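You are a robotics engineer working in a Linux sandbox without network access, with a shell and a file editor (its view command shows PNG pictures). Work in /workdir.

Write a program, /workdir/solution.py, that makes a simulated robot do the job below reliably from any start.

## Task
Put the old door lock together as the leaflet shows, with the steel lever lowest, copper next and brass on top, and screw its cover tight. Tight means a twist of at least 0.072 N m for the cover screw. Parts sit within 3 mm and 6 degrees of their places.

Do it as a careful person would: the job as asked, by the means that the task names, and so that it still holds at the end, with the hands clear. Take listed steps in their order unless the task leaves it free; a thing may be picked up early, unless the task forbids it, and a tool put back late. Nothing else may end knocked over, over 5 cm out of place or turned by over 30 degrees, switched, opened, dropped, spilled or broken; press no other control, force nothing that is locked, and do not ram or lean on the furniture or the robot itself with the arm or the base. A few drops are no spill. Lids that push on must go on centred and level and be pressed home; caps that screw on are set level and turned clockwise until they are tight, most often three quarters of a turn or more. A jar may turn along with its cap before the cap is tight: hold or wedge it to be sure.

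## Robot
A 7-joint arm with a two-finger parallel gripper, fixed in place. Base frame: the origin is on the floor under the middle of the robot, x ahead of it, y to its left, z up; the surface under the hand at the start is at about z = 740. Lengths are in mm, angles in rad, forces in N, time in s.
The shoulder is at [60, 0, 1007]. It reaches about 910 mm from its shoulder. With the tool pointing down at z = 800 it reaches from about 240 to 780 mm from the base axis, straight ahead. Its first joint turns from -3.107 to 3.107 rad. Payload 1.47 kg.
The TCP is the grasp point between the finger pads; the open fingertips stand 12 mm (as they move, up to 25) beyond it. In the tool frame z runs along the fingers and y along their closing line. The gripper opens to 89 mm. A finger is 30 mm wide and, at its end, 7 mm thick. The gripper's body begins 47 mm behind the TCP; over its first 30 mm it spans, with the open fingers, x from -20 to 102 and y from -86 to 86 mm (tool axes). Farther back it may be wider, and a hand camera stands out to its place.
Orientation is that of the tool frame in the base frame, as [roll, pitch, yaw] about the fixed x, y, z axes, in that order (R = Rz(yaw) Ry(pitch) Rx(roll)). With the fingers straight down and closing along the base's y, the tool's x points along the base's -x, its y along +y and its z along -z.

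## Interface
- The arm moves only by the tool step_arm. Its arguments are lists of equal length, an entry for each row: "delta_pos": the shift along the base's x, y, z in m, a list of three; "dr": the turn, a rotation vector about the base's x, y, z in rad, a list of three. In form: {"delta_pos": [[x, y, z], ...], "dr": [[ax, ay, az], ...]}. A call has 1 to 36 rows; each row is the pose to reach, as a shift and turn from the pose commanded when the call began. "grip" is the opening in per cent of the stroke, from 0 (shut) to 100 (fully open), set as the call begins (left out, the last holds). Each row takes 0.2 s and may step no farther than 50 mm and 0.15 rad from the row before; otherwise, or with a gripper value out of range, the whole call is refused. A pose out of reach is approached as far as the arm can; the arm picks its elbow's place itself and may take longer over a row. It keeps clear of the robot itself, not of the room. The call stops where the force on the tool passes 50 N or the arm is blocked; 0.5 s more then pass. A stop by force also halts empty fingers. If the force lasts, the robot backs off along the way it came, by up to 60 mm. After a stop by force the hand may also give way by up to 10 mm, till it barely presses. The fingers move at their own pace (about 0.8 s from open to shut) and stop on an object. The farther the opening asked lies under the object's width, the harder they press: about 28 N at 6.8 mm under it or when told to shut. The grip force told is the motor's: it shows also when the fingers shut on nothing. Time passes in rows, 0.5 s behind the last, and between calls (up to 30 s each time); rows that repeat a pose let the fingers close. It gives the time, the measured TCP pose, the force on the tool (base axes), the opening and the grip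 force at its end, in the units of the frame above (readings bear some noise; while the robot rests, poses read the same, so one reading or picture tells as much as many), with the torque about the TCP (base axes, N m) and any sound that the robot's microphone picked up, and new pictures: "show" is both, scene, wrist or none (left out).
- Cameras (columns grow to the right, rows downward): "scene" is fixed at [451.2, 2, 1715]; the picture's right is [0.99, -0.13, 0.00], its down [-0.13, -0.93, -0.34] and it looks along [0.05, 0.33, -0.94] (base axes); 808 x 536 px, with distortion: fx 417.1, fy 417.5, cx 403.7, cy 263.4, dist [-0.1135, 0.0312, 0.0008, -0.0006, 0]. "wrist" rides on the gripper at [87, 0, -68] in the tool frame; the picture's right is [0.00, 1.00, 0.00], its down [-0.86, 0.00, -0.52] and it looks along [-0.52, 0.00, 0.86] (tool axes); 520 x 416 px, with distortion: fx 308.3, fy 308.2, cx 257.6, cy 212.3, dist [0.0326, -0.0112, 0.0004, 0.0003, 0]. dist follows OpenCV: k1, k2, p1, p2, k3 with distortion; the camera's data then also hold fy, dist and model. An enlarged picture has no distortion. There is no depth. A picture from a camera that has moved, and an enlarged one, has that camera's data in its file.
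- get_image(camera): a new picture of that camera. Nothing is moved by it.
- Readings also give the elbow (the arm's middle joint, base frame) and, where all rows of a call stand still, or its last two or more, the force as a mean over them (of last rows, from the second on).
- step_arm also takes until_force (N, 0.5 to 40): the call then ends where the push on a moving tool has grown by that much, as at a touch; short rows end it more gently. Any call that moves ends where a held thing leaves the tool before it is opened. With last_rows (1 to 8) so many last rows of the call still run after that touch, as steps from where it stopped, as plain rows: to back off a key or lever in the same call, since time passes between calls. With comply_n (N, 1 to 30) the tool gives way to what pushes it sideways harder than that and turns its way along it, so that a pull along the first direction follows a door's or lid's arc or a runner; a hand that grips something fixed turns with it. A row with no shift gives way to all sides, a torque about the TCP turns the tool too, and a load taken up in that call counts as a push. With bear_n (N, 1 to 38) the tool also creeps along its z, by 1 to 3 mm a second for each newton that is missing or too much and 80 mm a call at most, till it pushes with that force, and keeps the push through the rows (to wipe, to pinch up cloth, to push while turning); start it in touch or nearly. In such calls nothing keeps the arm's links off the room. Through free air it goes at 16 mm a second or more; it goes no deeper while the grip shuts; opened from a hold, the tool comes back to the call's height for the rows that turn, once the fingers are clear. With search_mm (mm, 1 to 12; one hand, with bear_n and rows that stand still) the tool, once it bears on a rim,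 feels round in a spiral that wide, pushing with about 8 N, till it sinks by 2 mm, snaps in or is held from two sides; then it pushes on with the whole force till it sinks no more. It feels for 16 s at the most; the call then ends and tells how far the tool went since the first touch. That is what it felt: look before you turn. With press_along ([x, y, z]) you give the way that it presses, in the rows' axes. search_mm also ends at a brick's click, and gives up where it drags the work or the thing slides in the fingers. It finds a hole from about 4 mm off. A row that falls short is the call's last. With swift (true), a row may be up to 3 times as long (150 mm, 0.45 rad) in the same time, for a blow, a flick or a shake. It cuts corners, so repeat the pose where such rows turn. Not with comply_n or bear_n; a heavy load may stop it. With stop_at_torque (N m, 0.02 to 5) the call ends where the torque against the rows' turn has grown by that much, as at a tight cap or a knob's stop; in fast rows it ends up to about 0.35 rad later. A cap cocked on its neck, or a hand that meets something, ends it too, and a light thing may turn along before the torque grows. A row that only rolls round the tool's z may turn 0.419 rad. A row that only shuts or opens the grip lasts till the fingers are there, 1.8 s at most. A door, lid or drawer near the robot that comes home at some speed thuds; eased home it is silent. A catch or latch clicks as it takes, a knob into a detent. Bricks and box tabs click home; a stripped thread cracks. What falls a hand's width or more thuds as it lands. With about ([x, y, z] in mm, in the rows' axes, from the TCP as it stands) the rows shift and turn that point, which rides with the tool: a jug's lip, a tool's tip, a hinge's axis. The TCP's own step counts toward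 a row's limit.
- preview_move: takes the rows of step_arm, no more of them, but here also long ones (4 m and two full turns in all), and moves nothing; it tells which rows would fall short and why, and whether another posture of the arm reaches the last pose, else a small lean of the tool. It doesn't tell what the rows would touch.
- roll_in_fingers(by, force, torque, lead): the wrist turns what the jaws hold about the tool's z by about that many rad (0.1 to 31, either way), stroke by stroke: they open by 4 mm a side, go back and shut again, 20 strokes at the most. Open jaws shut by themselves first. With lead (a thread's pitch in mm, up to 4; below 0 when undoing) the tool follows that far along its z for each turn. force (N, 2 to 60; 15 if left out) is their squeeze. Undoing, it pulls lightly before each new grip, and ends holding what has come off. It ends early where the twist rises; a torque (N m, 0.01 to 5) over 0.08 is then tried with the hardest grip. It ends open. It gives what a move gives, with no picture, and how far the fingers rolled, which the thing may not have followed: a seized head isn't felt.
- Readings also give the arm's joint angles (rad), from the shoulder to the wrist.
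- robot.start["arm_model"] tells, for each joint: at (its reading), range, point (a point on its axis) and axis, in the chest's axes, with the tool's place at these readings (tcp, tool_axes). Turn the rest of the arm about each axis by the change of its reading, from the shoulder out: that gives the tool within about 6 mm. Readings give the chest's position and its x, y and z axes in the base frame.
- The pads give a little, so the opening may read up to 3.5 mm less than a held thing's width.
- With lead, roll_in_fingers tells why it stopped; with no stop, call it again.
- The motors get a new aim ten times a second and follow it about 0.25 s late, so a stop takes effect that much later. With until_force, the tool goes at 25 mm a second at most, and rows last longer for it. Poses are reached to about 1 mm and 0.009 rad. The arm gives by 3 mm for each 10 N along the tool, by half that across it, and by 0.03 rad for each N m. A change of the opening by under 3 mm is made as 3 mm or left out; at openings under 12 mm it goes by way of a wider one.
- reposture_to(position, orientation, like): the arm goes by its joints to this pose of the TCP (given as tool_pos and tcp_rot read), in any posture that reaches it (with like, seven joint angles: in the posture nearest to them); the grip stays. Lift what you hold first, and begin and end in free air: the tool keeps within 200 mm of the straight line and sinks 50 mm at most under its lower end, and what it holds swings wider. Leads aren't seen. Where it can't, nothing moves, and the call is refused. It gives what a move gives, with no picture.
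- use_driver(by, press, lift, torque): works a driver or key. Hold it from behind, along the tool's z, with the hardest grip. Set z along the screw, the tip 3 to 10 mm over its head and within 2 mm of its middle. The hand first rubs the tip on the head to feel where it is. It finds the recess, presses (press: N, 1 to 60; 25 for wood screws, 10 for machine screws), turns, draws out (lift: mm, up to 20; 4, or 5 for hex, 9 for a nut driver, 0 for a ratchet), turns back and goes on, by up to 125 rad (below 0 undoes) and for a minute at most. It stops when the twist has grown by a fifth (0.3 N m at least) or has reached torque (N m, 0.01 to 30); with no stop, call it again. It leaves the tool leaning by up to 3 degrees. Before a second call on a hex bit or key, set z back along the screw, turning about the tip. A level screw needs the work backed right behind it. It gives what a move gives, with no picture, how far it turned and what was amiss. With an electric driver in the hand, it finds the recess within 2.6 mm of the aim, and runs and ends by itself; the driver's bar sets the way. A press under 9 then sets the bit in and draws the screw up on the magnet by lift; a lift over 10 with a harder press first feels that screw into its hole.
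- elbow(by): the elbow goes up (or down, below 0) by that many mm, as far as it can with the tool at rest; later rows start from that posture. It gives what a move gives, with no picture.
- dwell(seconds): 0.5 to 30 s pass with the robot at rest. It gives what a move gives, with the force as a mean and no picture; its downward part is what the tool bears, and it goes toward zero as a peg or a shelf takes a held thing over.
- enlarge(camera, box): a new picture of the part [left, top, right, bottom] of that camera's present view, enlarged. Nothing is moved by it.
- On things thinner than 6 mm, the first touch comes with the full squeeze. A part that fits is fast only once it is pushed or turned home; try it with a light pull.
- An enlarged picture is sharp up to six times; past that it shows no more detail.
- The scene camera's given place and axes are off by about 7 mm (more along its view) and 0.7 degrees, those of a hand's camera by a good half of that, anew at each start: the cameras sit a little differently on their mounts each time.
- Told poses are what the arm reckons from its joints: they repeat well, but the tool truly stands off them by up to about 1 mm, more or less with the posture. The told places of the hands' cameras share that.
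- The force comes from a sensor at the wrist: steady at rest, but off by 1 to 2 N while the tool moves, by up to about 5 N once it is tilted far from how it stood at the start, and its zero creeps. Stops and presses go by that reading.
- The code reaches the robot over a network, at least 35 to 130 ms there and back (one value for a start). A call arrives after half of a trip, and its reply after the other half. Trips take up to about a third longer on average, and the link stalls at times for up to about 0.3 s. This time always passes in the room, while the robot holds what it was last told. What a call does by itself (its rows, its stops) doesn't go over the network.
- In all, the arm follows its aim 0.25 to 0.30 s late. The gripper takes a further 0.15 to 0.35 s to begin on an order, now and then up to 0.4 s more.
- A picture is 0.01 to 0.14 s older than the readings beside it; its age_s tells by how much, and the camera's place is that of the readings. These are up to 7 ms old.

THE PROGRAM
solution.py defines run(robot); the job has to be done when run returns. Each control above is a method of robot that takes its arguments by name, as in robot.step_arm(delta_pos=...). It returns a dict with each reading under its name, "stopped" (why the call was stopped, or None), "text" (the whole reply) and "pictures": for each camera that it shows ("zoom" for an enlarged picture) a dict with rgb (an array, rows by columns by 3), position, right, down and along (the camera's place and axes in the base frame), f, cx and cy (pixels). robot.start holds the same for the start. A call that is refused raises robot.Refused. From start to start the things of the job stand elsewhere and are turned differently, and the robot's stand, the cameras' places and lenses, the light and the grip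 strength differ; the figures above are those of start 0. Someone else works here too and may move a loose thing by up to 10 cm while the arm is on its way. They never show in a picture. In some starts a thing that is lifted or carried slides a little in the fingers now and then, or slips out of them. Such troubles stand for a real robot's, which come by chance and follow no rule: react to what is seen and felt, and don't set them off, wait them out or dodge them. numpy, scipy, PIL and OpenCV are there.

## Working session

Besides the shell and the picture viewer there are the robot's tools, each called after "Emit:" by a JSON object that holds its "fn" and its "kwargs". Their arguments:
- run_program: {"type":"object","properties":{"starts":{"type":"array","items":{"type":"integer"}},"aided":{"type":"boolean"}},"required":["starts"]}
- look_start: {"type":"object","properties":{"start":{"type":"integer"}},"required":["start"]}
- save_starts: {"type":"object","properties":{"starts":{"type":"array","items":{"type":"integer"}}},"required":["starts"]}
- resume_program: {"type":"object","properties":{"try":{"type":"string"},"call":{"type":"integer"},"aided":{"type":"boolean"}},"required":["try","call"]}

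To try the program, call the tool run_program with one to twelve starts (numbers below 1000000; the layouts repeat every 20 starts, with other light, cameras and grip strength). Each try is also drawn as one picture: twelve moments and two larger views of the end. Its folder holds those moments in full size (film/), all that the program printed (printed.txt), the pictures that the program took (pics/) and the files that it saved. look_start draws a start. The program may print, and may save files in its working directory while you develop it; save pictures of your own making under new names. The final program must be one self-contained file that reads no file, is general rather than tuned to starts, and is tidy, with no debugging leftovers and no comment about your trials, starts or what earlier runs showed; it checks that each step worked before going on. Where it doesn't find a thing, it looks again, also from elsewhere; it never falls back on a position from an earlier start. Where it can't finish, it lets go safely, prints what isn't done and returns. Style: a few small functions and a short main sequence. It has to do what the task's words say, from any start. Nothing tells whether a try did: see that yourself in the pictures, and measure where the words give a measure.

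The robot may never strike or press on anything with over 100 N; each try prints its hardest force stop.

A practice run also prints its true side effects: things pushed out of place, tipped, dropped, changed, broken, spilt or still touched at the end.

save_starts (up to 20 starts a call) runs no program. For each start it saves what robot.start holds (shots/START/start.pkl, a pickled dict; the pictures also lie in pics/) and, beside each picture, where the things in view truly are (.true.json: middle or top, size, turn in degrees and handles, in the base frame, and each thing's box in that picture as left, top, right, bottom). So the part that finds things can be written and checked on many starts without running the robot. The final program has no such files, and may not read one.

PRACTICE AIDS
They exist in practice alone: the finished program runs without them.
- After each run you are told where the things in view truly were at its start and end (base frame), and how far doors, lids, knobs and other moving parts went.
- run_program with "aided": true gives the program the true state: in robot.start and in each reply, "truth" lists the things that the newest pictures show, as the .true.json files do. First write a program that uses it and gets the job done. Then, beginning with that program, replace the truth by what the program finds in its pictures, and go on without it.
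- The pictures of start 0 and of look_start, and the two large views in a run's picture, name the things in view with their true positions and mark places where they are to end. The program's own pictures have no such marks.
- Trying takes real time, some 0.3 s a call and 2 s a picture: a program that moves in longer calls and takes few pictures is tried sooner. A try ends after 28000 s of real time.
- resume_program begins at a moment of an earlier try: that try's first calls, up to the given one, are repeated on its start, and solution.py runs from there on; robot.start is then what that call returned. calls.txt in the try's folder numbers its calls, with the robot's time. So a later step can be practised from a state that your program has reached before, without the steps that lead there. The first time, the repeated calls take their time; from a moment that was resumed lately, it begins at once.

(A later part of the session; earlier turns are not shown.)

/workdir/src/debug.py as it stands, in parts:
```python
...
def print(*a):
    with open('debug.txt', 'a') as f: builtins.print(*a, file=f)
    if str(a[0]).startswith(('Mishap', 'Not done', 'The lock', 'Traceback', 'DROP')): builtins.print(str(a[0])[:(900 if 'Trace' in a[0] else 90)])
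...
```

```bash
cd /workdir; cat src/b_vision.py; cat src/debug.py
```

```text
# ---------------------------------------------------------------- seeing

class Picture:
    def __init__(self, data, mount):
        self.rgb, self.f = data['rgb'], data['f']
        self.lens = np.array([[self.f, 0, data['cx']], [0, data.get('fy', self.f), data['cy']], [0, 0, 1]])
        if 'dist' in data:
            self.rgb = cv2.undistort(self.rgb, self.lens, np.array(data['dist']))
        axes = Rotation.from_matrix(np.c_[data['right'], data['down'], data['along']])
        self.camera = pose(*data['position'], *axes.as_rotvec(degrees=True)) @ mount
        soft = cv2.GaussianBlur(self.rgb.astype(np.float32), (0, 0), 1.0)
        self.slopes = [cv2.Sobel(soft, -1, 1, 0) / 8, cv2.Sobel(soft, -1, 0, 1) / 8]
        self.grain = 4 * np.median(norm(self.slopes[0], axis=2)) + 0.3

    def project(self, points):
        """Pixels of points given in the camera's frame."""
        return (points / np.maximum(points[..., 2:], 1) @ self.lens.T)[..., :2]

    def sample(self, image, points):
        """What an image, laid over this picture, has at some points of the base frame."""
        pixels = np.float32(self.project(apply(inv(self.camera), points)))
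        return cv2.remap(image, np.array(pixels, ndmin=3), None, cv2.INTER_LINEAR)

    def outline(self, shape, T, others):
        i = shape.outline(T, self.camera[:3, 3], others)
        pixels = self.project(apply(inv(self.camera) @ T, shape.points[i]))
        return i[((pixels > 3) & (pixels < np.array(self.rgb.shape[1::-1]) - 4)).all(1)]

    def news(self, earlier, others):
        """Where edges show that are neither in an earlier picture from the same place nor those of the others."""
        new, old = (norm(np.dstack(picture.slopes), axis=2) for picture in (self, earlier))
        H = self.lens @ (inv(self.camera) @ earlier.camera)[:3, :3] @ inv(earlier.lens)
        old = cv2.warpPerspective(old, H, old.shape[::-1], borderValue=255)
        for shape, T in others:
            points = apply(inv(self.camera) @ T, shape.points[self.outline(shape, T, others)])
            old[tuple(np.int32(self.project(points) + 0.5).T[::-1])] = 255
        return cv2.dilate(np.clip((new - 1.5 * cv2.dilate(old, np.ones((5, 5)))) / self.grain - 1, 0, 1), np.ones((5, 5)))

    def directions(self, blur, wide):
        """How much more clearly an edge runs through each pixel than all about it, for each of twelve directions."""
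        gx, gy = self.slopes
        strength = (gx * gx + gy * gy).sum(2) + self.grain ** 2
        sharp = (gy * gy - gx * gx).sum(2) / strength, -2 * (gx * gy).sum(2) / strength
        cos, sin = (cv2.GaussianBlur(c, (0, 0), blur) - cv2.blur(c, (int(wide) | 1,) * 2) for c in sharp)
        return [np.float32(cos * np.cos(a) + sin * np.sin(a)) for a in np.arange(12) * np.pi / 6]


def nearest_edges(picture, shape, i, C, reach):
    """For points i of a shape at C in the camera's frame: the nearest edge's pixel, normal, clearness and length."""
    points = apply(C, shape.points[i])
    pixels, scale = picture.project(points), picture.f / points[:, 2]
    steps = picture.project(apply(C, shape.points[i] + shape.steps[i])) - pixels
    along = unit(steps)
    across = along[:, ::-1] * [1, -1]
    spread = np.maximum(reach * scale, 1.0)
    half = int(2.5 * np.median(spread)) + 2
    offsets = np.arange(-half, half + 1)
    lines = np.float32(pixels[:, None] + offsets[:, None] * across[:, None])
    gx, gy = (cv2.remap(slope, lines, None, cv2.INTER_LINEAR) for slope in picture.slopes)
    steep, skew = (norm(gx * d[:, None, :1] + gy * d[:, None, 1:], axis=2) for d in (across, along))
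    a, b, c = steep[:, :-2], steep[:, 1:-1], steep[:, 2:]
    offsets = offsets[1:-1] + np.clip((c - a) / np.maximum(2 * (2 * b - a - c), 1e-6), -0.5, 0.5)
    clear = np.maximum(b - 1.5 * skew[:, 1:-1], 0) ** 2
    clear = (b >= a) * (b > c) * clear / (clear + picture.grain ** 2) * np.exp(-0.5 * (offsets / spread[:, None]) ** 2)
    best = np.arange(len(i)), clear.argmax(1)
    return pixels + offsets[best][:, None] * across, across / scale[:, None], clear[best], norm(steps, axis=1) / scale


def adjust(shape, views, place, x, sigma, reach):
    """Refines x, expected within sigma of zero, till the shape at place(x, picture) lies on the views' edges.

    Views are (picture, edge points) pairs. Returns x and the share of the outline that the pictures bear out,
    in all and in the direction where that is least.
    """
    for reach in np.geomspace(reach, 0.25, 8):
        normal, pull = np.diag(sigma ** -2.0), -x / sigma ** 2
        borne, whole = np.zeros((2, 2)), np.eye(2) / 100
        for picture, i in views:
            edge, across, clear, length = nearest_edges(picture, shape, i, place(x, picture), reach)
            misses = np.array([((picture.project(apply(place(x + d, picture), shape.points[i])) - edge) * across).sum(1)
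                               for d in np.eye(len(x) + 1, len(x), -1) * 0.01])
            slopes = (misses[1:] - misses[0]) / 0.01
            weighted = slopes * clear * length / (10 * np.maximum(reach, norm(across, axis=1)) ** 2)
            normal, pull = normal + weighted @ slopes.T, pull - weighted @ misses[0]
            sides = unit(across).T
            borne, whole = borne + sides * clear * length @ sides.T, whole + sides * length @ sides.T
        x = x + np.linalg.solve(normal, pull)
    share = borne.trace() / whole.trace() if whole.trace() > 15 else 0.0
    return x, share, np.linalg.eigvals(inv(whole) @ borne).real.min()


def guesses(picture, shape, frame, T, sigma, others, count):
    """Tries the two freest shifts and the freest turn of a frame that carries the shape at T.

    Returns the offsets at which the outline meets most edges, with their scores, and the step between tries.
    """
    shifts, turn = np.argsort(sigma[:3])[1:], 3 + np.argmax(sigma[3:])
    to_camera, carried = inv(picture.camera) @ frame, inv(frame) @ T
    scale = picture.f / max(apply(to_camera @ carried, shape.middle)[2], 50)
    step = np.clip(sigma[:3].max() / 12, 0.4, 0.4 * np.sqrt(shape.radius))
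    grids = [np.arange(-n, n + 1) * step for n in np.int32(2.5 * sigma[shifts] / step)]
    sweep = min(180, 2.5 * sigma[turn])
    angles = np.linspace(-sweep, sweep, 2 * int(np.radians(sweep) * shape.radius / (2 * step)) + 3)
    directions, axes = picture.directions(0.6 * step * scale, (25 + 3 * step) * scale), to_camera[:3, shifts]
    unlikely = np.add.outer((grids[1] / sigma[shifts[1]]) ** 2, (grids[0] / sigma[shifts[0]]) ** 2)
    tries = []
    for angle in angles:
        x = np.eye(6)[turn] * angle
        C = to_camera @ pose(*x) @ carried
        i = picture.outline(shape, picture.camera @ C, others)
        points = apply(C, shape.points[i])
        steps = picture.project(apply(C, shape.points[i] + shape.steps[i])) - picture.project(points)
        lengths = np.cumsum(np.r_[1e-9, norm(steps, axis=1)])
        score = np.zeros(unlikely.shape, np.float32)
        for k in np.searchsorted(lengths, np.linspace(0, lengths[-1], 92)[1:-1])[:90 * len(i)] - 1:
            H = picture.lens @ np.c_[axes * step, points[k] + axes @ [grids[0][0], grids[1][0]]]
            direction = directions[round(bearing(steps[k]) / 15) % 12]
            score += cv2.warpPerspective(direction, H, score.shape[::-1], flags=cv2.WARP_INVERSE_MAP)
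        score = score / 90 - 0.005 * (unlikely + (angle / sigma[turn]) ** 2)
        peaks = np.argwhere(score == cv2.dilate(score, np.ones((7, 7))))
        for row, column in peaks[np.argsort(-score[tuple(peaks.T)])[:count]]:
            x[shifts] = grids[0][column], grids[1][row]
            tries.append((score[row, column], x.copy()))
    best, ends = [], np.array([shape.low, shape.high])
    for score, x in sorted(tries, key=lambda t: -t[0]):
        if len(best) < count and all(norm(apply(pose(*x) @ carried, ends) - apply(pose(*y) @ carried, ends)) > 4 * step
                                     for _, y in best):
            best.append((score, x))
    return best, step


def locate(pictures, shape, T, sigma, others, frame=None, wary=False):
    """Where a shape expected at T is, and how well it fits; sigma is the doubt along and about a frame's axes.

    A wary fit is not taken in by edges that all run one way.
    """
    if frame is None:
        frame = pose(*apply(T, shape.middle), 0, 0, bearing(T[:3, 0]))
    sigma, carried = np.maximum(sigma, 1e-3), inv(frame) @ T
    starts, step = guesses(pictures[0], shape, frame, T, sigma, others, 3)
    drift = 1e-3 + norm((pictures[-1].camera - pictures[0].camera)[:3, 3]) / 100  # of the camera, between the views
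    sigma, fits = np.r_[sigma, drift, drift], [(T, 0.0)]

    def place(x, picture):
        return pose(*x[6:] * (picture is not pictures[0])) @ inv(picture.camera) @ frame @ pose(*x[:6]) @ carried
    for _, x in starts:
        views = [(p, p.outline(shape, frame @ pose(*x) @ carried, others)) for p in pictures]
        views = [view for view in views if len(view[1])]
        x, fit, least = adjust(shape, views, place, np.r_[x, 0, 0], sigma, 1.2 * step)
        fit = min(fit, 1.6 * least) if wary else fit
        fits.append((frame @ pose(*x[:6]) @ carried, fit - 0.003 * ((x / sigma) ** 2).sum()))
    return max(fits, key=lambda found: found[1])


# ================================================================ development only
import pickle, time, traceback
np.set_printoptions(precision=2, suppress=True, linewidth=200)
_locate, _run, LOG, _B = locate, run, [], []
SHAPES = {'CASE': CASE, 'COVER': COVER, 'HUB': HUB, 'DEAD_BOLT': DEAD_BOLT, 'LATCH': LATCH, 'SCREW': SCREW, 'ROSE': ROSE, 'KEY': KEY, 'KNOB': KNOB, 'RACK': RACK, 'TRAY': TRAY, 'RAILS': RAILS, 'DRIVER': DRIVER, 'FINGER': FINGER, 'LEAFLET': LEAFLET}
def _name(shape):
    for k, v in SHAPES.items():
        if v is shape: return k
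    return 'LEVER%d' % round(-shape.low[1] - 1) if abs(shape.high[2] - 4) < .1 else 'X'
def _cf(T):
    c = _B[0].case.pose
    return T if c is None else inv(c) @ T
def locate(pictures, shape, T, sigma, others=(), frame=None, wary=False):
    t = time.process_time()
    R, fit = _locate(pictures, shape, T, sigma, others, frame, wary)
    n = len(LOG)
    LOG.append(dict(pictures=[(p.data, p.mount) for p in pictures], shape=_name(shape), T=T, sigma=sigma, others=[(_name(s), P) for s, P in others], frame=frame, wary=wary, R=R, fit=fit))
    print(f'      [{n}] {_name(shape)} fit {fit:.2f} at {apply(_cf(R), shape.middle).round()} moved {apply(_cf(R), shape.middle) - apply(_cf(T), shape.middle)} {turn_of(inv(T) @ R)} {time.process_time() - t:.1f}s')
    return R, fit
_init = Picture.__init__
def _picture(self, data, mount):
    _init(self, data, mount)
    self.data, self.mount = dict(data, rgb=cv2.imencode('.jpg', data['rgb'], [cv2.IMWRITE_JPEG_QUALITY, 97, cv2.IMWRITE_JPEG_SAMPLING_FACTOR, cv2.IMWRITE_JPEG_SAMPLING_FACTOR_444])[1]), mount
Picture.__init__ = _picture
def _wrap(owner, name, before=None, after=None):
    f = getattr(owner, name) if owner else globals()[name]
    def g(*a, **k):
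        if before: before(*a, **k)
        r = f(*a, **k)
        if after: after(r, *a, **k)
        return r
    setattr(owner, name, g) if owner else globals().__setitem__(name, g)
_N = [0]
def _st(h): r = h.reply; return f"t {r['time']} F {r['force']} M {r['moment']} w {r['width']}"
_TRUE = {}
def _truth(t):
    return [(v['centre'], v['yaw'], 'tilt', v['tilt'], v['foot_top_z']) for k, v in _TRUE.items() if k.endswith(t.name)]
def _spy(s, robot):
    _B.append(s)
    f = robot.enlarge
    def g(**k):
        r = f(**k)
        for v in r.get('truth') or []: _TRUE[v['name']] = v
        return r
    robot.enlarge = g
_wrap(Bench, '__init__', before=_spy)
_wrap(Bench, 'match', after=lambda r, b, t, *a: print('    match', t.name, round(r[1], 2), apply(r[0], t.shape.middle).round(), r[0][:3, 2]))
_wrap(Hand, 'grip', after=lambda r, h, w: w == 0 and print('   shut', h.width))
_wrap(Hand, 'read', after=lambda r, h, reply: (not r and 'as much as was asked' not in reply['stopped'] and print('   STOP', reply['stopped'][:150], _st(h)), [print('   SOUND', l) for l in reply.get('text', '').split('\n') if l.startswith(('sound', 'heard'))]))
_wrap(Hand, 'lower', after=lambda r, h, goal, **k: print(f'   lowered {r:.2f}', apply(inv(goal), h.pose[:3, 3])[:2], _st(h)))
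_wrap(Hand, 'turn', after=lambda r, h, a, **k: print('   stroke', _st(h)) if not k and a > 0 else k and print(f'   turn {a} tip', apply(inv(_B[0].parts[7].pose) @ h.pose, _B[0].held[:3, 3]), _st(h), h.reply['joint angles']))
_wrap(Bench, 'calibrate', after=lambda r, b, rough: print('calibrated', b.case.pose[:3, 3], round(bearing(b.case.pose[:3, 0]), 2), b.hand.mount[:3, 3], turn_of(b.hand.mount)))
_wrap(Bench, 'look_over', before=lambda b, p, d, *a: print('  over', np.round(p), d))
_wrap(Bench, 'changes', after=lambda r, b, t: print('  changes', np.round(t.last_seen), r.tolist()))
_wrap(Bench, 'survey', after=lambda r, b, w, *a: [print('  found', t.name, None if t.pose is None else (apply(t.pose, t.shape.middle).round(), round(bearing(t.pose[:3, 0]))), _truth(t)) for t in w])
def _pitch(T): return round(np.degrees(np.arctan2(T[2, 0], -T[2, 2])))
def _plan_said(h, b, t):
    T = t.pose @ h.turn @ h.tool
    print('   plan', 'WORK' if h.works else 'pinch', h.width, 'tip', apply(h.tool, (0, 0, fingertips(h.width))).round(), 'pitch', _pitch(T), 'slant', round(np.degrees(np.arcsin(T[2, 1]))), 'roll', round(wrist_roll(T)), 'play', h.play, 'clash', [int(clash(T, hand_boxes(h.width + h.play), b.obstacles(t), m)) for m in (0.5, 2, 6)], 'up', t.pose[2, :3])
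_wrap(Bench, 'plan', after=_plan_said)
_wrap(Bench, 'unwind', before=lambda b: print('   unwind', b.hand.reply['joint angles']), after=lambda r, b: print('       ->', b.hand.reply['joint angles']))
_wrap(Bench, 'pick', before=lambda b, t: print('== pick', t.name, b.hand.reply['time']))
_wrap(Bench, 'put', before=lambda b, *a, **k: print('== put', b.load.name, b.hand.reply['time']))
_wrap(Hand, 'lift_elbow', before=lambda h: print('   elbow', h.reply['elbow'], h.reply['joint angles']), after=lambda r, h: print('      ->', h.reply['elbow'], h.reply['joint angles']))
_wrap(Bench, 'inspect', after=lambda r, b, t, *a: print('  inspected', t.name, round(r[1], 2), (apply(r[0], t.shape.middle).round(1), 'up', r[0][2, :3], round(bearing(r[0][:3, 0])), 'log', len(LOG) - 1), _truth(t)))
_wrap(Bench, 'free_place', after=lambda r, b, loose, rest: print('== lay', b.load.name, 'at', _cf(r)[:2, 3].round(), round(bearing(_cf(r)[:3, 0])), 'tilt', round(angle_between(loose[2, :3], UP)), 'fall', round(apply(loose, b.load.shape.hull)[:, 2].min()), 'lean', _pitch(loose @ inv(b.held)), 'roll', round(wrist_roll(r @ loose @ inv(b.held))), 'rest', rest[2, :3]))
_wrap(Bench, 'check', before=lambda b, t, *a, **k: print('   check'))
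_wrap(Bench, 'measure', before=lambda b, *a: _N.__setitem__(0, b.held), after=lambda r, b, *a: print('   held', apply(b.held, b.load.shape.middle) - apply(_N[0], b.load.shape.middle), turn_of(b.held @ inv(_N[0])), _st(b.hand)))
_wrap(None, 'run_down', before=lambda b, s: print('== run down', b.hand.reply['time']))
_wrap(None, 'sweep', before=lambda b, s: print('== sweep', b.hand.reply['time']))
_wrap(None, 'guesses', after=lambda r, p, shape, frame, T, sigma, o, c: sigma[5] > 500 and sigma[0] > 70 and print('    guess', _name(shape), [(round(float(s), 2), *map(int, x[:2])) for s, x in r[0]]))
def _colour(r, picture, T):
    face = np.mgrid[-36:-8:2, -8:9:2, 3:4].reshape(3, -1).T
    c = np.median(picture.sample(picture.rgb, apply(T, face))[0], axis=0) + 1
    print('    colour', r, c, c[1:] / c[0])
_wrap(None, 'metal', after=_colour)
import builtins
def print(*a):
    with open('debug.txt', 'a') as f: builtins.print(*a, file=f)
    if str(a[0]).startswith(('Mishap', 'Not done', 'The lock', 'Traceback', 'DROP')): builtins.print(str(a[0])[:(900 if 'Trace' in a[0] else 90)])
def run(robot):
    try:
        _run(robot)
    except Exception:
        print(traceback.format_exc())
    finally:
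        pickle.dump(LOG, open('log.pkl', 'wb'))
```

```bash
cd /workdir; cat src/a_shapes.py; cat runs/024_start46/calls.txt | cut -c1-220 | tail -12; cat runs/024_start46/debug.txt | cut -c1-220 | tail -20
```

```text
"""Puts the old door lock together as its leaflet shows.

Every part is found by fitting a model of its edges to pictures of the wrist camera, measured again
in the fingers just over its place, let down until it touches, and checked by depth and by sight.
Lengths are in mm, angles in degrees, poses are 4 x 4 matrices in the base frame.
"""
from collections import namedtuple
from contextlib import suppress
from dataclasses import dataclass, field
from functools import cached_property
from itertools import cycle, product

import cv2
import numpy as np
from numpy.linalg import inv, norm
from scipy.ndimage import center_of_mass, maximum_filter1d
from scipy.optimize import least_squares
from scipy.spatial import ConvexHull
from scipy.spatial.transform import Rotation


# ---------------------------------------------------------------- poses and solids

X, Y, UP = np.eye(3)


def pose(x=0, y=0, z=0, *turn):
    """A shift, and a turn given as a rotation vector."""
    T = np.eye(4)
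    T[:3, 3] = x, y, z
    if turn:
        T[:3, :3] = Rotation.from_rotvec(turn, degrees=True).as_matrix()
    return T


def spin(angle):
    return pose(0, 0, 0, 0, 0, angle)


def raised(T, height):
    return pose(0, 0, height) @ T


def turn_of(T):
    return Rotation.from_matrix(T[:3, :3]).as_rotvec(degrees=True)


def apply(T, points):
    return np.asarray(points, float) @ T[:3, :3].T + T[:3, 3]


def unit(v):
    return v / np.maximum(norm(v, axis=-1, keepdims=True), 1e-9)


def angle_between(a, b):
    return np.degrees(np.arccos(np.clip((a * b).sum(-1), -1, 1)))


def swing(a, b):
    """The rotation vector that takes direction a to direction b."""
    return unit(np.cross(a, b)) * angle_between(a, b)


def bearing(v):
    return np.degrees(np.arctan2(v[1], v[0]))


def wrap(angle, period=360):
    return (angle + period / 2) % period - period / 2


def rect(x0, x1, y0, y1):
    return np.array([(x0, y0), (x1, y0), (x1, y1), (x0, y1)], float)


def oval(x, y, width, height=None):
    a = np.linspace(0, 2 * np.pi, 32, endpoint=False)
    return np.c_[x + np.cos(a) * width / 2, y + np.sin(a) * (height or width) / 2]


def loft(*levels):
    """A body through (outline, z) levels; outlines run anticlockwise."""
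    return np.array([np.c_[outline, np.full(len(outline), z)] for outline, z in levels], float)


def prism(outline, z0, z1):
    return loft((outline, z0), (outline, z1))


def box(x0, x1, y0, y1, z0, z1):
    return prism(rect(x0, x1, y0, y1), z0, z1)


def bar(x0, x1, half, height, bevel=0):
    """A box along x with its lower edges chamfered."""
    return loft((rect(x0, x1, 1.2 - half, half - 1.2), 0), (rect(x0, x1, -half, half), 2),
                (rect(x0 + bevel, x1, -half, half), height))


def lathe(x, y, *profile):
    """A round body through (diameter, z) levels."""
    return loft(*[(oval(x, y, diameter), z) for diameter, z in profile])


def rod(x, y, diameter, z0, z1):
    return lathe(x, y, (diameter, z0), (diameter, z1))


def upright(body):
    return body[..., [0, 2, 1]] * [1, -1, 1]


def edges(body, sign):
    """Each edge of a body as its two ends and the normals of its two faces."""
    after = np.roll(body, -1, 1)
    sides = sign * unit(np.cross(after[:-1] - body[1:], after[1:] - body[:-1]))
    cap = np.broadcast_to(unit(np.cross(body[0], after[0]).sum(0)), body[:1].shape)
    faces = np.concatenate([-cap, sides, cap])
    rings = np.stack([body, after, faces[:-1], faces[1:]], 2)
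    ribs = np.stack([body[:-1], body[1:], np.roll(sides, 1, 1), sides], 2)
    return np.concatenate([rings.reshape(-1, 4, 3), ribs.reshape(-1, 4, 3)])


class Shape:
    """Points along the edges of some bodies, and a grid of cells that tells what they hide."""

    def __init__(self, solids, holes=(), cell=0.5):
        self.cell, bodies = cell, [(body, 1) for body in solids] + [(body, -1) for body in holes]
        found = np.concatenate([edges(*body) for body in bodies])
        counts = np.ceil(norm(found[:, 1] - found[:, 0], axis=1) / (3 * cell) + 1e-6).astype(int)
        shares = np.concatenate([(np.arange(n) + 0.5) / n for n in counts])[:, None]
        found = np.repeat(found, counts, 0)
        self.points = found[:, 0] + shares * (found[:, 1] - found[:, 0])
        self.steps = (found[:, 1] - found[:, 0]) / np.repeat(counts, counts)[:, None]
        self.normals = found[:, 2:]
        self.low, self.high = self.points.min(0) - 2 * cell, self.points.max(0) + 2 * cell
        self.bounds = self.low, self.high
        self.middle, self.radius = (self.low + self.high) / 2, norm(self.high - self.low) / 2
        self.cells = np.zeros(np.ceil((self.high - self.low) / cell).astype(int) + 1, np.uint8)
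        for body, sign in bodies:
            self.fill((body - self.low) / cell, int(sign > 0))

    def fill(self, body, value):
        axis = np.ptp(body[0], axis=0).argmin()
        body = body[np.argsort(body[:, 0, axis])]
        levels, layers = body[:, 0, axis], np.moveaxis(self.cells, axis, 0)
        for k in range(int(levels[0] + 0.99), int(levels[-1] + 1.01)):
            place = np.interp(k, levels, np.arange(len(levels)))
            i = min(int(place), len(levels) - 2)
            outline = np.delete(body[i] + (place - i) * (body[i + 1] - body[i]), axis, 1)
            corners = np.rint(outline[:, ::-1] * 16).astype(np.int32)
            layers[k] = cv2.fillPoly(layers[k].copy(), [corners], value, shift=4)

    def at(self, T):
        return apply(T, self.points[::2])

    @cached_property
    def hull(self):
        return self.points[ConvexHull(self.points).vertices]

    @cached_property
    def faces(self):
        """The normals of its hull, each divided by its face's distance from the centre of mass."""
        planes = ConvexHull(self.hull - self.low - self.cell * np.array(center_of_mass(self.cells))).equations
        return planes[:, :3] / -planes[:, 3:]

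    def centred(self, T):
        return pose(*-apply(T, self.middle)[:2]) @ T

    def set_down(self, T):
        """The pose T, shifted till the shape stands on the origin."""
        return raised(self.centred(T), -apply(T, self.hull)[:, 2].min())

    def settled(self, ups):
        """For each direction in which it is stood up, the one that points up once it has toppled to rest."""
        for _ in range(8):
            ups = -unit(self.faces[(ups @ self.faces.T).argmin(1)])
        return ups

    def toppled(self, T):
        """The pose in which it comes to rest on the origin when it is stood there turned as T."""
        return self.set_down(pose(0, 0, 0, *swing(T[:3, :3] @ self.settled(T[2:3, :3])[0], UP)) @ T)

    def holds(self, points):
        i = np.clip(np.rint((points - self.low) / self.cell).astype(int), 0, np.array(self.cells.shape) - 1)
        return self.cells[i[..., 0], i[..., 1], i[..., 2]] > 0

    def hides(self, points, eye):
        rays = eye - points + 1e-6
        a, b = (self.low - points) / rays, (self.high - points) / rays
        first = np.maximum(np.minimum(a, b).max(1), 2 * self.cell / norm(rays, axis=1))
        last = np.minimum(np.maximum(a, b).min(1), 1)
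        hit = last > first
        shares = np.linspace(first[hit], last[hit], 30)[..., None]
        hit[hit] = self.holds(points[hit] + shares * rays[hit]).any(0)
        return hit

    def outline(self, T, eye, others=()):
        """The edge points that show from the eye, past the (shape, pose) pairs in others."""
        own_eye = apply(inv(T), eye)
        front = np.einsum('nkc,nc->nk', self.normals, own_eye - self.points) > 0
        sharp = (self.normals[:, 0] * self.normals[:, 1]).sum(1) < 0.8
        i = np.flatnonzero((front[:, 0] != front[:, 1]) | (sharp & front[:, 0]))
        points = self.points[i] + 1.4 * self.cell * unit((self.normals[i] * front[i, :, None]).sum(1))
        hidden = self.hides(points, own_eye)
        for shape, place in others:
            hidden |= shape.hides(apply(inv(place) @ T, points), apply(inv(place), eye))
        return i[~hidden]


# ---------------------------------------------------------------- the lock

FLOOR = 21  # the case's frame has its origin on its floor, this far over the bench
DOWELS = (-60, 49), (64, -47)
SCREW_AT, PIVOT_AT, HUB_AT, KEY_AT = (-36, 9), (30, -16), (32, 30), (4, -42)


def case_shape():
    wall = [(-75, -58), (75, -58), (75, 58), (-75, 58), (-75, 39.8), (-71, 39.8), (-71, 54), (71, 54),
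            (71, -54), (-71, -54), (-71, -29.9), (-75, -29.9)]
    jig = [box(-95, 95, -78, 78, -FLOOR, -4), box(-30, 30, 58, 72, -4, 6.5), box(-30, 30, -72, -58, -4, 6.5)]
    shell = [box(-75, 75, -58, 58, -4, 0), prism(wall, 0, 16), box(-75, -71, -2.1, 20.1, 0, 16)]
    face = [box(-78, -75, a, b, -4, 16) for a, b in ((-70, -29.9), (-2.1, 20.1), (39.8, 70))]
    fittings = [rod(*SCREW_AT, 11, 0, 16), lathe(*PIVOT_AT, (6, 0), (6, 13), (3.6, 16)),
                rod(*HUB_AT, 27.2, 0, 3.2), rod(*KEY_AT, 12, 0, 2.6), box(0, 3, 22, 38, 0, 6.7),
                rod(23.5, 13.5, 4, 0, 11), rod(40.5, 13.5, 4, 0, 11),
                box(-18, -14, 21.3, 26.3, 0, 10), box(-18, -14, 33.7, 38.7, 0, 10)]
    for dowel in DOWELS:
        fittings += [rod(*dowel, 9, 0, 16), lathe(*dowel, (4.4, 16), (4.4, 20), (2.2, 22.2))]
    holes = [rod(*SCREW_AT, 5, 4, 16), rod(*HUB_AT, 22.8, 0, 3.2), rod(*KEY_AT, 7.2, 0, 2.6)]
    return Shape(jig + shell + face + fittings, holes)


def lever_shape(belly, gate):
    outline = [(-70, -12), (-42, -12), (-32, -belly), (-18, -belly), (-8, -12), (5, -10), (10, -4), (10, 4),
               (5, 10), (-8, 12), (-70, 12)]
    window = [(-61.8, -4.35), (-40.1, -4.35), (-40.1, 4.35), (-48, 4.35), (-48, gate), (-53.7, gate),
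              (-53.7, 4.35), (-61.8, 4.35)]
    return Shape([prism(outline, 0, 3)], [prism(window, 0, 3), rod(0, 0, 6.8, 0, 3)])


def keyhole(x, y):
    a = np.linspace(-2.5, 2.5, 15)
    return np.r_[np.c_[np.cos(a), np.sin(a)] * 3.4, [(-13.3, 1.95), (-13.3, -1.95)]] + (x, y)


def cover_shape():
    solids = [box(-75, 75, -58, 58, 0, 3.2), box(-18, 17.3, -8, -1, 3.2, 15),
              lathe(*HUB_AT, (22, 3.2), (22, 13), (20, 15))]
    holes = [rod(*HUB_AT, 12, 0, 15), rod(*SCREW_AT, 5.6, 0, 3.2), prism(keyhole(*KEY_AT), 0, 3.5)]
    return Shape(solids, holes + [rod(*dowel, 5.2, 0, 3.2) for dowel in DOWELS])


CASE, COVER = case_shape(), cover_shape()
HUB = Shape([rod(0, 0, 22, 0, 15.3), rod(0, 0, 15.6, 15.3, 18.8), box(-3, 3, -19.5, 19.5, 5.8, 13.8)],
            [box(-4.2, 4.2, -4.2, 4.2, 0, 18.8)])
DEAD_BOLT = Shape([bar(-65.5, -31.6, 12.85, 14.1), box(-31.6, 65.5, -10, 10, 0, 3),
                   lathe(-0.6, 0, (5, 3), (5, 13), (3, 15))], [box(44.5, 56.4, -3.5, 3.5, 0, 3)])
LATCH = Shape([bar(-42, -6.4, 9, 14.5, bevel=10.6), bar(-6.4, 36.5, 3.05, 8), bar(36.5, 41.9, 11.05, 12.5)])
SCREW = Shape([rod(0, 0, 5, 0, 15.5), lathe(0, 0, (8.6, 15.5), (8.6, 18.7), (6.6, 20))])
ROSE = Shape([lathe(0, 0, (46, 0), (46, 7.5), (42, 9.3), (30, 11.1))],
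             [lathe(0, 0, (25.4, 0), (23.1, 1.5), (23.1, 11.1))])
KEY = Shape([lathe(0, 0, (3.6, 0), (6, 2), (6, 45)), rod(0, 0, 8, 23, 25.4), box(-12.5, -2.9, -1.5, 1.5, 5.6, 13.6),
             upright(prism(oval(0, 55, 28, 22), -2, 2))], [upright(prism(oval(0, 55, 17, 11), -2, 2))])
KNOB = Shape([lathe(0, 0, (4, 0), (7, 1.6)), box(-4, 4, -4, 4, 1.6, 27.5), rod(0, 0, 17.8, 27.5, 45),
              lathe(0, 0, (18, 45), (43, 51.4), (45.6, 52.8), (50.2, 58.3), (50.2, 59.7), (39.5, 70.3), (36.5, 71.4),
                    (20, 73.6))])
DRIVER = Shape([lathe(0, 0, *profile)[..., [2, 0, 1]] for profile in (
    [(1.8, 0), (5.2, 2), (6, 3.8), (6, 15.7)], [(6, 15.7), (6, 100)],
    [(12, 100), (20, 101.7), (24.3, 104.5), (26.3, 109.5), (24.4, 119), (25, 126)],
    [(25, 126), (30.3, 141), (32.2, 153), (33, 195), (27, 200), (14, 203.5)])])
RACK = Shape([box(-100, 100, -25, 25, 0, 24)],
             [rod(-80, 0, 5.6, 16, 24.4), prism(keyhole(-15, 0), 4, 24.4), rod(65, 0, 11.8, 4, 24.4)])
TRAY = Shape([box(-50, 50, -80, 80, 0, 5)])
RAILS = Shape([box(-37, -29, -80, 80, 5, 14), box(29, 37, -80, 80, 5, 14)])
LEAFLET = Shape([loft(*[(rect(-210, 210, 0.52 * z, 193 - z / 5), z) for z in np.linspace(0, 266, 25)])], cell=1.5)
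FINGER = Shape([box(-15.5, 15.5, -0.3, 7.5, 0, 41), loft((rect(-7, 7, 0, 14), 7), (rect(-8, 8, 0, 15), 35)),
                loft((rect(-16, 16, -1, 14), 41), (rect(-18, 18, -1, 45), 75))])
33 82.3 s enlarge
34 85.4 s step_arm
35 85.5 s enlarge
36 88.8 s step_arm
37 88.9 s enlarge
38 92.2 s step_arm
39 92.3 s enlarge
40 95.6 s step_arm
41 95.7 s enlarge
42 98.2 s step_arm
43 100.2 s step_arm
44 103.2 s step_arm
      [28] CASE fit 0.17 at [437. 377. 769.] moved [  9.53 -11.6   -1.  ] [ 0.35 -0.09  0.49] 0.5s
      [29] CASE fit 0.65 at [435. 379. 762.] moved [-0.04  0.04 -0.01] [ 0.   -0.05 -0.01] 0.4s
      [30] CASE fit 0.41 at [425. 377. 756.] moved [ -2.28 -11.38   2.32] [ 0.13 -0.39 -0.22] 0.6s
      [31] CASE fit 0.45 at [423. 376. 761.] moved [ -4.9  -11.8    2.51] [-0.02  0.36 -0.16] 0.5s
      [32] CASE fit 0.59 at [422. 376. 762.] moved [ -5.19 -11.86  -0.53] [-0.67  0.2  -0.19] 0.6s
      [33] CASE fit 0.37 at [423. 377. 765.] moved [ -4.66 -10.8   -0.86] [-0.   -0.28 -0.09] 0.8s
      [34] CASE fit 0.32 at [424. 379. 770.] moved [-3.85 -9.39  0.13] [ 0.39 -1.02 -0.07] 1.0s
      [35] CASE fit 0.61 at [422. 376. 762.] moved [0.01 0.01 0.01] [-0.06  0.01 -0.01] 0.7s
   lowered -0.37 [-0.04  0.01] t 65.8 F [0.0, 0.2, 0.7] M [-0.03, -0.01, 0.0] w 13.7
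calibrated [428.35 378.97 761.31] -44.89 [4.13 1.62 1.54] [-0.49  0.45  0.18]
  over [  0 170] 420
      [36] LEAFLET fit 0.87 at [ 89. 305. 112.] moved [88.66  3.06  0.01] [-0.   0.  -4.2] 0.3s
  over [-210  130] 300
  over [-210  -70] 300
  over [   0 -140] 300
  over [240 -90] 300
  over [240 130] 300
  over [20 90] 300
  over [-210  130] 300
Not done: hub, dead bolt, latch bolt, steel lever, copper lever, brass lever, cover, screw, rose, key, knob; the arm fell short
```

```bash
cd /workdir; ls runs/024_start46 runs/024_start46/pics | head -70; cat runs/024_start46/printed.txt | tail; ls dev; grep -l "fell short" runs/*/debug.txt
```

```text
runs/024_start46:
calls.txt
debug.txt
film
film.png
log.pkl
pics
printed.txt
solution.py

runs/024_start46/pics:
000_scene.json
000_scene.png
000_wrist.json
000_wrist.png
003_zoom.json
003_zoom.png
004_zoom.json
004_zoom.png
008_zoom.json
008_zoom.png
011_zoom.json
011_zoom.png
012_zoom.json
012_zoom.png
015_zoom.json
015_zoom.png
017_zoom.json
017_zoom.png
020_zoom.json
020_zoom.png
024_zoom.json
024_zoom.png
038_zoom.json
038_zoom.png
041_zoom.json
041_zoom.png
043_zoom.json
043_zoom.png
046_zoom.json
046_zoom.png
048_zoom.json
048_zoom.png
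051_zoom.json
051_zoom.png
053_zoom.json
053_zoom.png
Not done: hub, dead bolt, latch bolt, steel lever, copper lever, brass lever, cover, screw
base.py
brief.sh
cal0.py
cal1.py
dog.py
dog2.py
fit1.pkl
fit2.py
fitshape.py
geo.py
ims.pkl
insp.py
insp2.py
knobfit.py
meas.py
mix.py
models0.py
o2.py
orth.py
p_dead.py
p_key.py
p_latch.py
p_rack.py
p_tray.py
pfit.py
raw.py
rect.py
refit.py
regress.py
rings.py
runs
scores.py
sheet.py
show.py
slides.py
sub.py
t_cal.py
t_diff.py
t_diff0.py
t_fing.py
t_iso.py
t_key.py
t_leaf.py
t_plan.py
t_search.py
t_trace.py
t_tray.py
t_tray2.py
t_two.py
tri.py
runs/019_start14/debug.txt
runs/020_start8/debug.txt
runs/022_start0/debug.txt
runs/024_start45/debug.txt
runs/024_start46/debug.txt
```

```bash
cd /workdir; cp solution.py /tmp/sol_dev.py; cat > solution.py <<'E'
def run(robot):
    s = robot.start
    print({k: v for k, v in s.items() if k not in ('pictures', 'arm_model', 'text')})
    print(s.get('text'))
    print(s.get('arm_model'))
E
grep -B12 -A6 "fell short" runs/024_start45/debug.txt | cut -c1-200 | grep -v "^      \[" ; for r in 019_start14 020_start8 022_start0; do echo == $r; grep -B40 -A3 "fell short" runs/$r/debug.txt | cut -c1-200 | grep -v "^      \[" | grep -v match | tail -12; done
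```

```text
   turn 6 tip [ 0.05  0.07 17.56] t 1008.4 F [-1.0, -3.6, 7.6] M [-0.22, 0.05, 0.36] w 33.3 [1.567, 0.372, -0.569, 1.724, -0.316, 1.213, -1.251]
   turn 0 tip [ 0.11  0.11 17.56] t 1009.4 F [-0.7, -3.1, 5.8] M [-0.21, 0.02, 0.24] w 33.3 [1.567, 0.372, -0.569, 1.723, -0.316, 1.213, -1.25]
   turn 0 tip [ 0.05  0.17 17.56] t 1010.5 F [-0.7, -3.1, 7.6] M [-0.29, 0.1, 0.2] w 33.3 [1.566, 0.374, -0.569, 1.721, -0.314, 1.215, -1.25]
   turn 6 tip [-0.32  0.18 17.46] t 1011.5 F [-1.3, -3.1, 6.9] M [-0.29, -0.02, 0.38] w 33.3 [1.548, 0.422, -0.569, 1.651, -0.269, 1.283, -1.19]
   turn 0 tip [-0.58  0.25 17.43] t 1012.5 F [-1.3, -3.2, 6.9] M [-0.26, -0.01, 0.27] w 33.3 [1.548, 0.424, -0.569, 1.649, -0.267, 1.283, -1.189]
   turn 0 tip [-0.58  0.39 17.43] t 1013.5 F [-1.6, -3.1, 7.1] M [-0.27, -0.04, 0.26] w 33.3 [1.548, 0.424, -0.569, 1.648, -0.267, 1.285, -1.187]
== lay screwdriver at [ -31. -150.] -6 tilt 10 fall 0 lean 51 roll 93 rest [0.05 0.   1.  ]
   lowered -3.91 [-3.12  0.89] t 1029.5 F [-0.3, -0.9, 0.4] M [0.26, 0.13, -0.04] w 32.0
   check
== pick rose 1033.2
   plan WORK 46 tip [ 0.  6. -1.] pitch 0 slant 0 roll 12 play 9 clash [0, 0, 0] up [ 0. -0.  1.]
Mishap with the rose: the arm fell short
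   unwind [3.07, -1.401, -1.569, 0.75, -1.436, 1.691, 0.122]
       -> [0.735, -0.326, 0.08, 2.098, -0.012, 0.953, 0.091]
== pick rose 1054.0
   plan WORK 46 tip [ 0.  6. -1.] pitch 0 slant 0 roll 12 play 9 clash [0, 0, 0] up [ 0. -0.  1.]
== 019_start14
  inspected latch bolt [399.  474.1 754.8] z axis [ 0.17 -0.2   0.97] -48
   plan (-20, 0, 1) lean [  0. -18.   0.] roll 80 clash [0, 13]
   lowered -0.27 [ 0.19 -0.13] t 465.6 F [0.3, 0.3, -0.2] M [-0.05, 0.03, 0.01] w 26.4
   held [ 1.14 -0.55  4.83] [-0.32  6.37 -0.81] t 469.5 F [0.3, 0.1, -1.1] M [-0.01, 0.06, 0.01] w 18.0
== put latch bolt 469.5
Mishap with the latch bolt: the arm fell short
== put latch bolt 477.2
   lowered 26.81 [-8.09  0.25] t 489.5 F [0.6, 0.2, 0.0] M [-0.04, 0.05, -0.02] w 18.0
== pick latch bolt 493.1
== 020_start8
Mishap with the rose: the arm fell short
== pick rose 1874.2
   plan (0, 6, -1) lean [-0. -0.  0.] roll -14 play 9 clash [0, 0, 0]
Mishap with the rose: the arm fell short
== pick rose 1881.4
   plan (0, 6, -1) lean [-0. -0.  0.] roll -14 play 9 clash [0, 0, 0]
Mishap with the rose: the arm fell short
== pick rose 1888.1
   plan (0, 6, -1) lean [-0. -0.  0.] roll -14 play 9 clash [0, 0, 0]
Mishap with the rose: the arm fell short
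Not done: the rose could not be handled
The lock is put together; its screw held 1.00 N m.
== 022_start0
   check
DROP dead bolt onto side [ 0.  0. -1.]
== pick dead bolt 259.8
   plan pinch 20 tip [39.  0. 11.] pitch 54 slant -1 roll 79 play 9 clash [0, 0, 0] up [-0.   -0.01  1.  ]
   lowered 1.51 [1.34 0.86] t 274.5 F [-0.3, -0.5, 0.9] M [-0.03, -0.09, -0.03] w 26.9
   shut 19.9
   held [-14.93   1.11   9.47] [  0.2  -20.52  -0.38] t 278.3 F [0.7, -0.6, 0.2] M [0.0, -0.05, 0.02] w 19.9
== lay dead bolt at [-240.   60.] 23 tilt 137 fall 0 lean -63 roll -80 rest [0. 0. 1.]
Mishap in spoiling the arm fell short
== lay dead bolt at [-280.   60.] 3 tilt 8 fall 0 lean 66 roll 76 rest [0. 0. 1.]
   STOP stopped in row 22: the held thing left the tool; the commanded pose is now the measured one t 296.9 F [0.0, -0.5, 0.0] M [0.02, -0.04, -0.01] w 0.0
== spoilt
```

Emit:
{"fn": "resume_program", "kwargs": {"try": "024_start46", "call": 44}}

```text
start 46: the program ran to its end; ended at 103 s after 0 calls; force stops 0; side effects: none; picture: runs/025_start46/film.png
truly, at the start (base frame, mm): latch bolt middle [402.0, 619.0, 747.0], turned -51.0 degrees; dead bolt middle [318.0, 559.0, 748.0], turned -32.0 degrees; spindle hub middle [598.0, 365.0, 750.0], turned -29.0 degrees; steel lever middle [219.0, 481.0, 755.0], turned -45.0 degrees; copper lever middle [256.0, 531.0, 755.0], turned -45.0 degrees; brass lever middle [179.0, 441.0, 755.0], turned -45.0 degrees; lock cover middle [544.0, 149.0, 748.0], turned -52.0 degrees; knob rose middle [674.0, 333.0, 744.0], turned -58.0 degrees; door knob middle [668.0, 194.0, 781.0], turned -45.0 degrees; door key middle [612.0, 251.0, 777.0], turned -45.0 degrees; cover screw middle [566.0, 297.0, 766.0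], turned -45.0 degrees; acorn finial middle [21.0, 622.0, 778.0], turned -45.0 degrees; acorn finial middle [64.0, 665.0, 778.0], turned -45.0 degrees; cross screwdriver middle [336.0, 268.0, 755.0], turned 142.0 degrees; end post middle [113.0, 714.0, 820.0], turned -45.0 degrees
truly, at the end (base frame, mm): latch bolt middle [402.0, 619.0, 747.0], turned -51.0 degrees; dead bolt middle [318.0, 559.0, 748.0], turned -32.0 degrees; spindle hub middle [598.0, 365.0, 750.0], turned -29.0 degrees; steel lever middle [219.0, 481.0, 755.0], turned -45.0 degrees; copper lever middle [256.0, 531.0, 755.0], turned -45.0 degrees; brass lever middle [179.0, 441.0, 755.0], turned -45.0 degrees; lock cover middle [544.0, 149.0, 748.0], turned -52.0 degrees; knob rose middle [674.0, 333.0, 744.0], turned -58.0 degrees; door knob middle [668.0, 194.0, 781.0], turned -45.0 degrees; door key middle [612.0, 251.0, 777.0], turned -45.0 degrees; cover screw middle [566.0, 297.0, 766.0], turned -45.0 degrees; end post middle [159.0, 760.0, 820.0], turned -45.0 degrees; leaflet middle [704.0, 531.0, 873.0], turned -49.0 degrees; end post middle [113.0, 714.0, 820.0], turned -45.0 degrees; cross screwdriver middle [336.0, 268.0, 755.0], turned 142.0 degrees; acorn finial middle [64.0, 665.0, 778.0], turned -45.0 degrees
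{'stopped': None, 'time': 103.2, 'tool_pos': [374.2, 533.0, 1061.8], 'tcp_rot': [-3.14, -0.414, 0.954], 'force': [-0.1, -0.7, 0.7], 'moment': [0.07, 0.0, 0.02], 'width': 88.3, 'grasp_force': 0.0, 'joint angles': [3.063, -0.668, -1.625, 1.651, -0.902, 1.126, 0.607], 'elbow': [247.1, 38.0, 1234.9], 'out of reach, approached as far as the arm can': 'row 12 (row 12: joint 1 at its end (1 is at the shoulder); short by 7.0 mm and 0.0 rad)', "joints allow a turn about the tool's z of": [2.443, -3.665], 'chest position': [0.0, 0.2, 1007.1], 'chest axes': [[1.0, 0.0, 0.0], [0.0, 1.0, 0.0], [0.0, 0.0, 1.0]]}
time: 103.2
tool_pos: [374.2, 533.0, 1061.8]
tcp_rot: [-3.14, -0.414, 0.954]
force: [-0.1, -0.7, 0.7]
moment: [0.07, 0.0, 0.02]
width: 88.3
grasp_force: 0.0
joint angles: [3.063, -0.668, -1.625, 1.651, -0.902, 1.126, 0.607]
elbow: [247.1, 38.0, 1234.9]
out of reach, approached as far as the arm can: row 12 (row 12: joint 1 at its end (1 is at the shoulder); short by 7.0 mm and 0.0 rad)
joints allow a turn about the tool's z of: [2.443, -3.665]
chest position: [0.0, 0.2, 1007.1]
chest axes: [[1.0, 0.0, 0.0], [0.0, 1.0, 0.0], [0.0, 0.0, 1.0]]
{'at': [1.44618, -0.32289, 0.00785, 2.10958, 0.00244, 1.35472, -1.68843], 'range': [[-3.05433, 3.05433], [-2.02458, 2.05949], [-3.05433, 3.05433], [-0.05236, 3.15905], [-3.05433, 3.05433], [-1.65806, 3.10669], [-3.05433, 3.05433]], 'point': [[60.0, 0.0, 0.0], [60.0, 0.0, 0.0], [48.4, -92.3, 277.9], [54.2, -42.8, 294.5], [95.2, 305.9, 296.9], [95.2, 305.9, 296.9], [104.2, 381.4, 199.9]], 'axis': [[0.0, 0.0, 1.0], [-0.9922, 0.1243, 0.0], [-0.0394, -0.3149, 0.9483], [-0.9932, 0.1168, -0.0025], [0.1147, 0.97, -0.2142], [-0.9931, 0.1174, -0.0001], [0.0001, 0.0002, -1.0]], 'slides': [False, False, False, False, False, False, False], 'tcp': [104.2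, 381.5, 50.1], 'tool_axes': [[-1.0, -0.0001, -0.0001], [-0.0001, 1.0, 0.0002], [0.0001, 0.0002, -1.0]]}
```

```bash
cd /workdir; cp /tmp/sol_dev.py solution.py; grep -h -A1 "   elbow" runs/024_start*/debug.txt | grep -v "^--" | cut -c1-140 | head -60; grep -h -A1 unwind runs/02[34]_start*/debug.txt | grep -v "^--" | cut -c1-120 | head -40
```

```text
   elbow [72.1, 38.9, 1302.1] [0.218, -0.063, 0.731, 2.236, -0.503, 0.586, -2.114]
      -> [72.1, 38.9, 1302.1] [0.218, -0.063, 0.731, 2.236, -0.503, 0.586, -2.114]
   elbow [-9.1, 81.9, 1285.1] [-0.374, -0.375, 1.3, 2.379, 0.148, 0.342, -2.702]
      -> [34.0, 48.0, 1300.1] [-0.108, -0.201, 1.021, 2.374, -0.33, 0.356, -2.356]
   elbow [68.9, 38.9, 1302.1] [0.213, -0.072, 0.752, 2.265, -0.675, 0.559, -1.946]
      -> [68.9, 38.9, 1302.1] [0.213, -0.072, 0.752, 2.265, -0.675, 0.559, -1.946]
   elbow [71.8, 63.2, 1298.0] [-0.979, -0.246, 1.035, 2.347, -0.138, 0.485, -2.459]
      -> [74.0, 34.1, 1302.0] [-0.674, -0.168, 0.738, 2.337, -0.332, 0.51, -2.32]
   elbow [263.9, -52.0, 1218.0] [2.644, -0.805, -1.368, 2.133, -1.328, 1.215, -1.656]
      -> [95.1, 24.8, 1301.0] [1.864, -0.063, -0.904, 2.215, -0.583, 0.628, -2.059]
   elbow [91.0, 30.0, 1302.0] [1.599, -0.045, -0.642, 2.215, -0.553, 0.621, -2.086]
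      -> [91.0, 30.0, 1302.0] [1.599, -0.045, -0.642, 2.215, -0.553, 0.621, -2.086]
   elbow [75.0, 38.9, 1302.0] [0.272, -0.054, 0.681, 2.229, -0.497, 0.602, -2.129]
      -> [75.0, 38.9, 1302.0] [0.272, -0.054, 0.681, 2.229, -0.497, 0.602, -2.129]
   elbow [-20.0, 109.0, 1272.0] [-0.541, -0.463, 1.436, 2.258, 0.267, 0.531, -2.663]
      -> [45.0, 58.0, 1299.1] [-0.335, -0.168, 1.264, 2.25, -0.288, 0.546, -2.265]
   elbow [67.9, 36.0, 1301.9] [0.311, -0.079, 0.644, 2.293, -0.695, 0.513, -1.925]
      -> [67.9, 36.0, 1301.9] [0.311, -0.079, 0.644, 2.293, -0.695, 0.511, -1.925]
   elbow [-17.7, 109.0, 1273.0] [-0.55, -0.456, 1.447, 2.248, 0.258, 0.546, -2.662]
      -> [43.8, 60.0, 1298.0] [-0.363, -0.173, 1.295, 2.246, -0.283, 0.552, -2.272]
   elbow [91.0, 26.9, 1302.2] [-1.463, 0.058, 2.435, 2.227, -0.641, 0.63, -2.016]
      -> [91.1, 26.2, 1301.9] [-1.463, 0.058, 2.435, 2.227, -0.641, 0.63, -2.016]
   unwind [0.583, 0.422, 0.012, 1.737, -0.003, 0.986, 0.646]
       -> [0.707, -0.328, 0.101, 2.1, 0.002, 0.951, 0.086]
   unwind [0.291, 0.464, 0.298, 1.981, 0.18, 0.492, -0.934]
       -> [0.724, -0.33, 0.087, 2.101, -0.009, 0.949, 0.093]
   unwind [0.897, 0.476, -0.347, 1.946, 0.667, 0.606, 1.899]
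       -> [0.731, -0.33, 0.084, 2.101, -0.016, 0.949, 0.098]
   unwind [0.777, 0.408, -0.291, 1.618, 0.129, 1.134, -0.342]
       -> [0.726, -0.332, 0.087, 2.105, -0.01, 0.948, 0.096]
   unwind [0.497, 0.339, 0.054, 1.789, -0.023, 1.026, -1.798]
       -> [0.726, -0.328, 0.091, 2.1, -0.017, 0.953, 0.101]
   unwind [1.084, 0.267, 0.044, 1.74, -0.08, 0.716, 0.138]
       -> [0.728, -0.33, 0.084, 2.101, -0.007, 0.951, 0.094]
   unwind [0.881, 0.351, 0.26, 1.841, -0.237, 0.55, 0.257]
       -> [0.723, -0.328, 0.087, 2.098, -0.005, 0.955, 0.086]
   unwind [-0.119, 0.436, 0.595, 1.937, -0.538, 0.461, 0.421]
       -> [-0.059, -0.387, -0.009, 2.152, 0.0, 0.958, -0.007]
   unwind [0.237, -0.213, 0.375, 2.644, 0.108, 0.279, 0.003]
       -> [-0.089, -0.386, 0.014, 2.149, 0.019, 0.963, -0.021]
   unwind [0.195, 0.38, 0.258, 1.948, -0.23, 0.417, 0.206]
       -> [-0.103, -0.387, 0.028, 2.152, 0.023, 0.956, -0.023]
   unwind [-0.351, 0.393, 0.087, 1.785, -0.035, 0.958, 0.576]
       -> [-0.08, -0.386, 0.01, 2.149, 0.005, 0.963, -0.007]
   unwind [0.03, -0.714, 0.007, 3.007, 0.01, 0.426, -0.005]
       -> [-0.035, -0.386, -0.028, 2.15, -0.01, 0.96, -0.002]
   unwind [0.119, 0.401, -0.145, 1.843, 0.099, 0.48, -0.061]
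       -> [-0.045, -0.386, -0.021, 2.149, -0.007, 0.963, -0.005]
   unwind [-0.443, 1.122, -0.014, 0.707, -0.007, 1.143, 0.117]
       -> [-0.066, -0.386, -0.003, 2.15, 0.003, 0.962, -0.007]
   unwind [-0.504, 0.473, 0.101, 1.532, -0.042, 1.141, -0.405]
       -> [-0.061, -0.387, -0.003, 2.152, -0.005, 0.956, -0.005]
   unwind [0.211, -0.293, 0.197, 2.724, 0.093, 0.283, -0.002]
       -> [-0.047, -0.387, -0.021, 2.15, -0.002, 0.96, -0.01]
   unwind [0.288, -0.489, 0.101, 2.531, 0.03, 0.681, 0.028]
       -> [-0.024, -0.387, -0.038, 2.15, -0.016, 0.962, 0.002]
   unwind [0.065, 0.34, -0.436, 1.819, 0.169, 1.016, -1.993]
       -> [-0.038, -0.386, -0.026, 2.149, -0.009, 0.962, 0.0]
   unwind [0.323, 0.302, -0.051, 2.026, 0.009, 0.393, 0.021]
       -> [-0.049, -0.386, -0.017, 2.149, -0.007, 0.962, 0.003]
   unwind [0.211, 0.161, 0.07, 1.881, -0.04, 0.679, 0.047]
       -> [-0.037, -0.389, -0.026, 2.152, -0.01, 0.958, 0.003]
```

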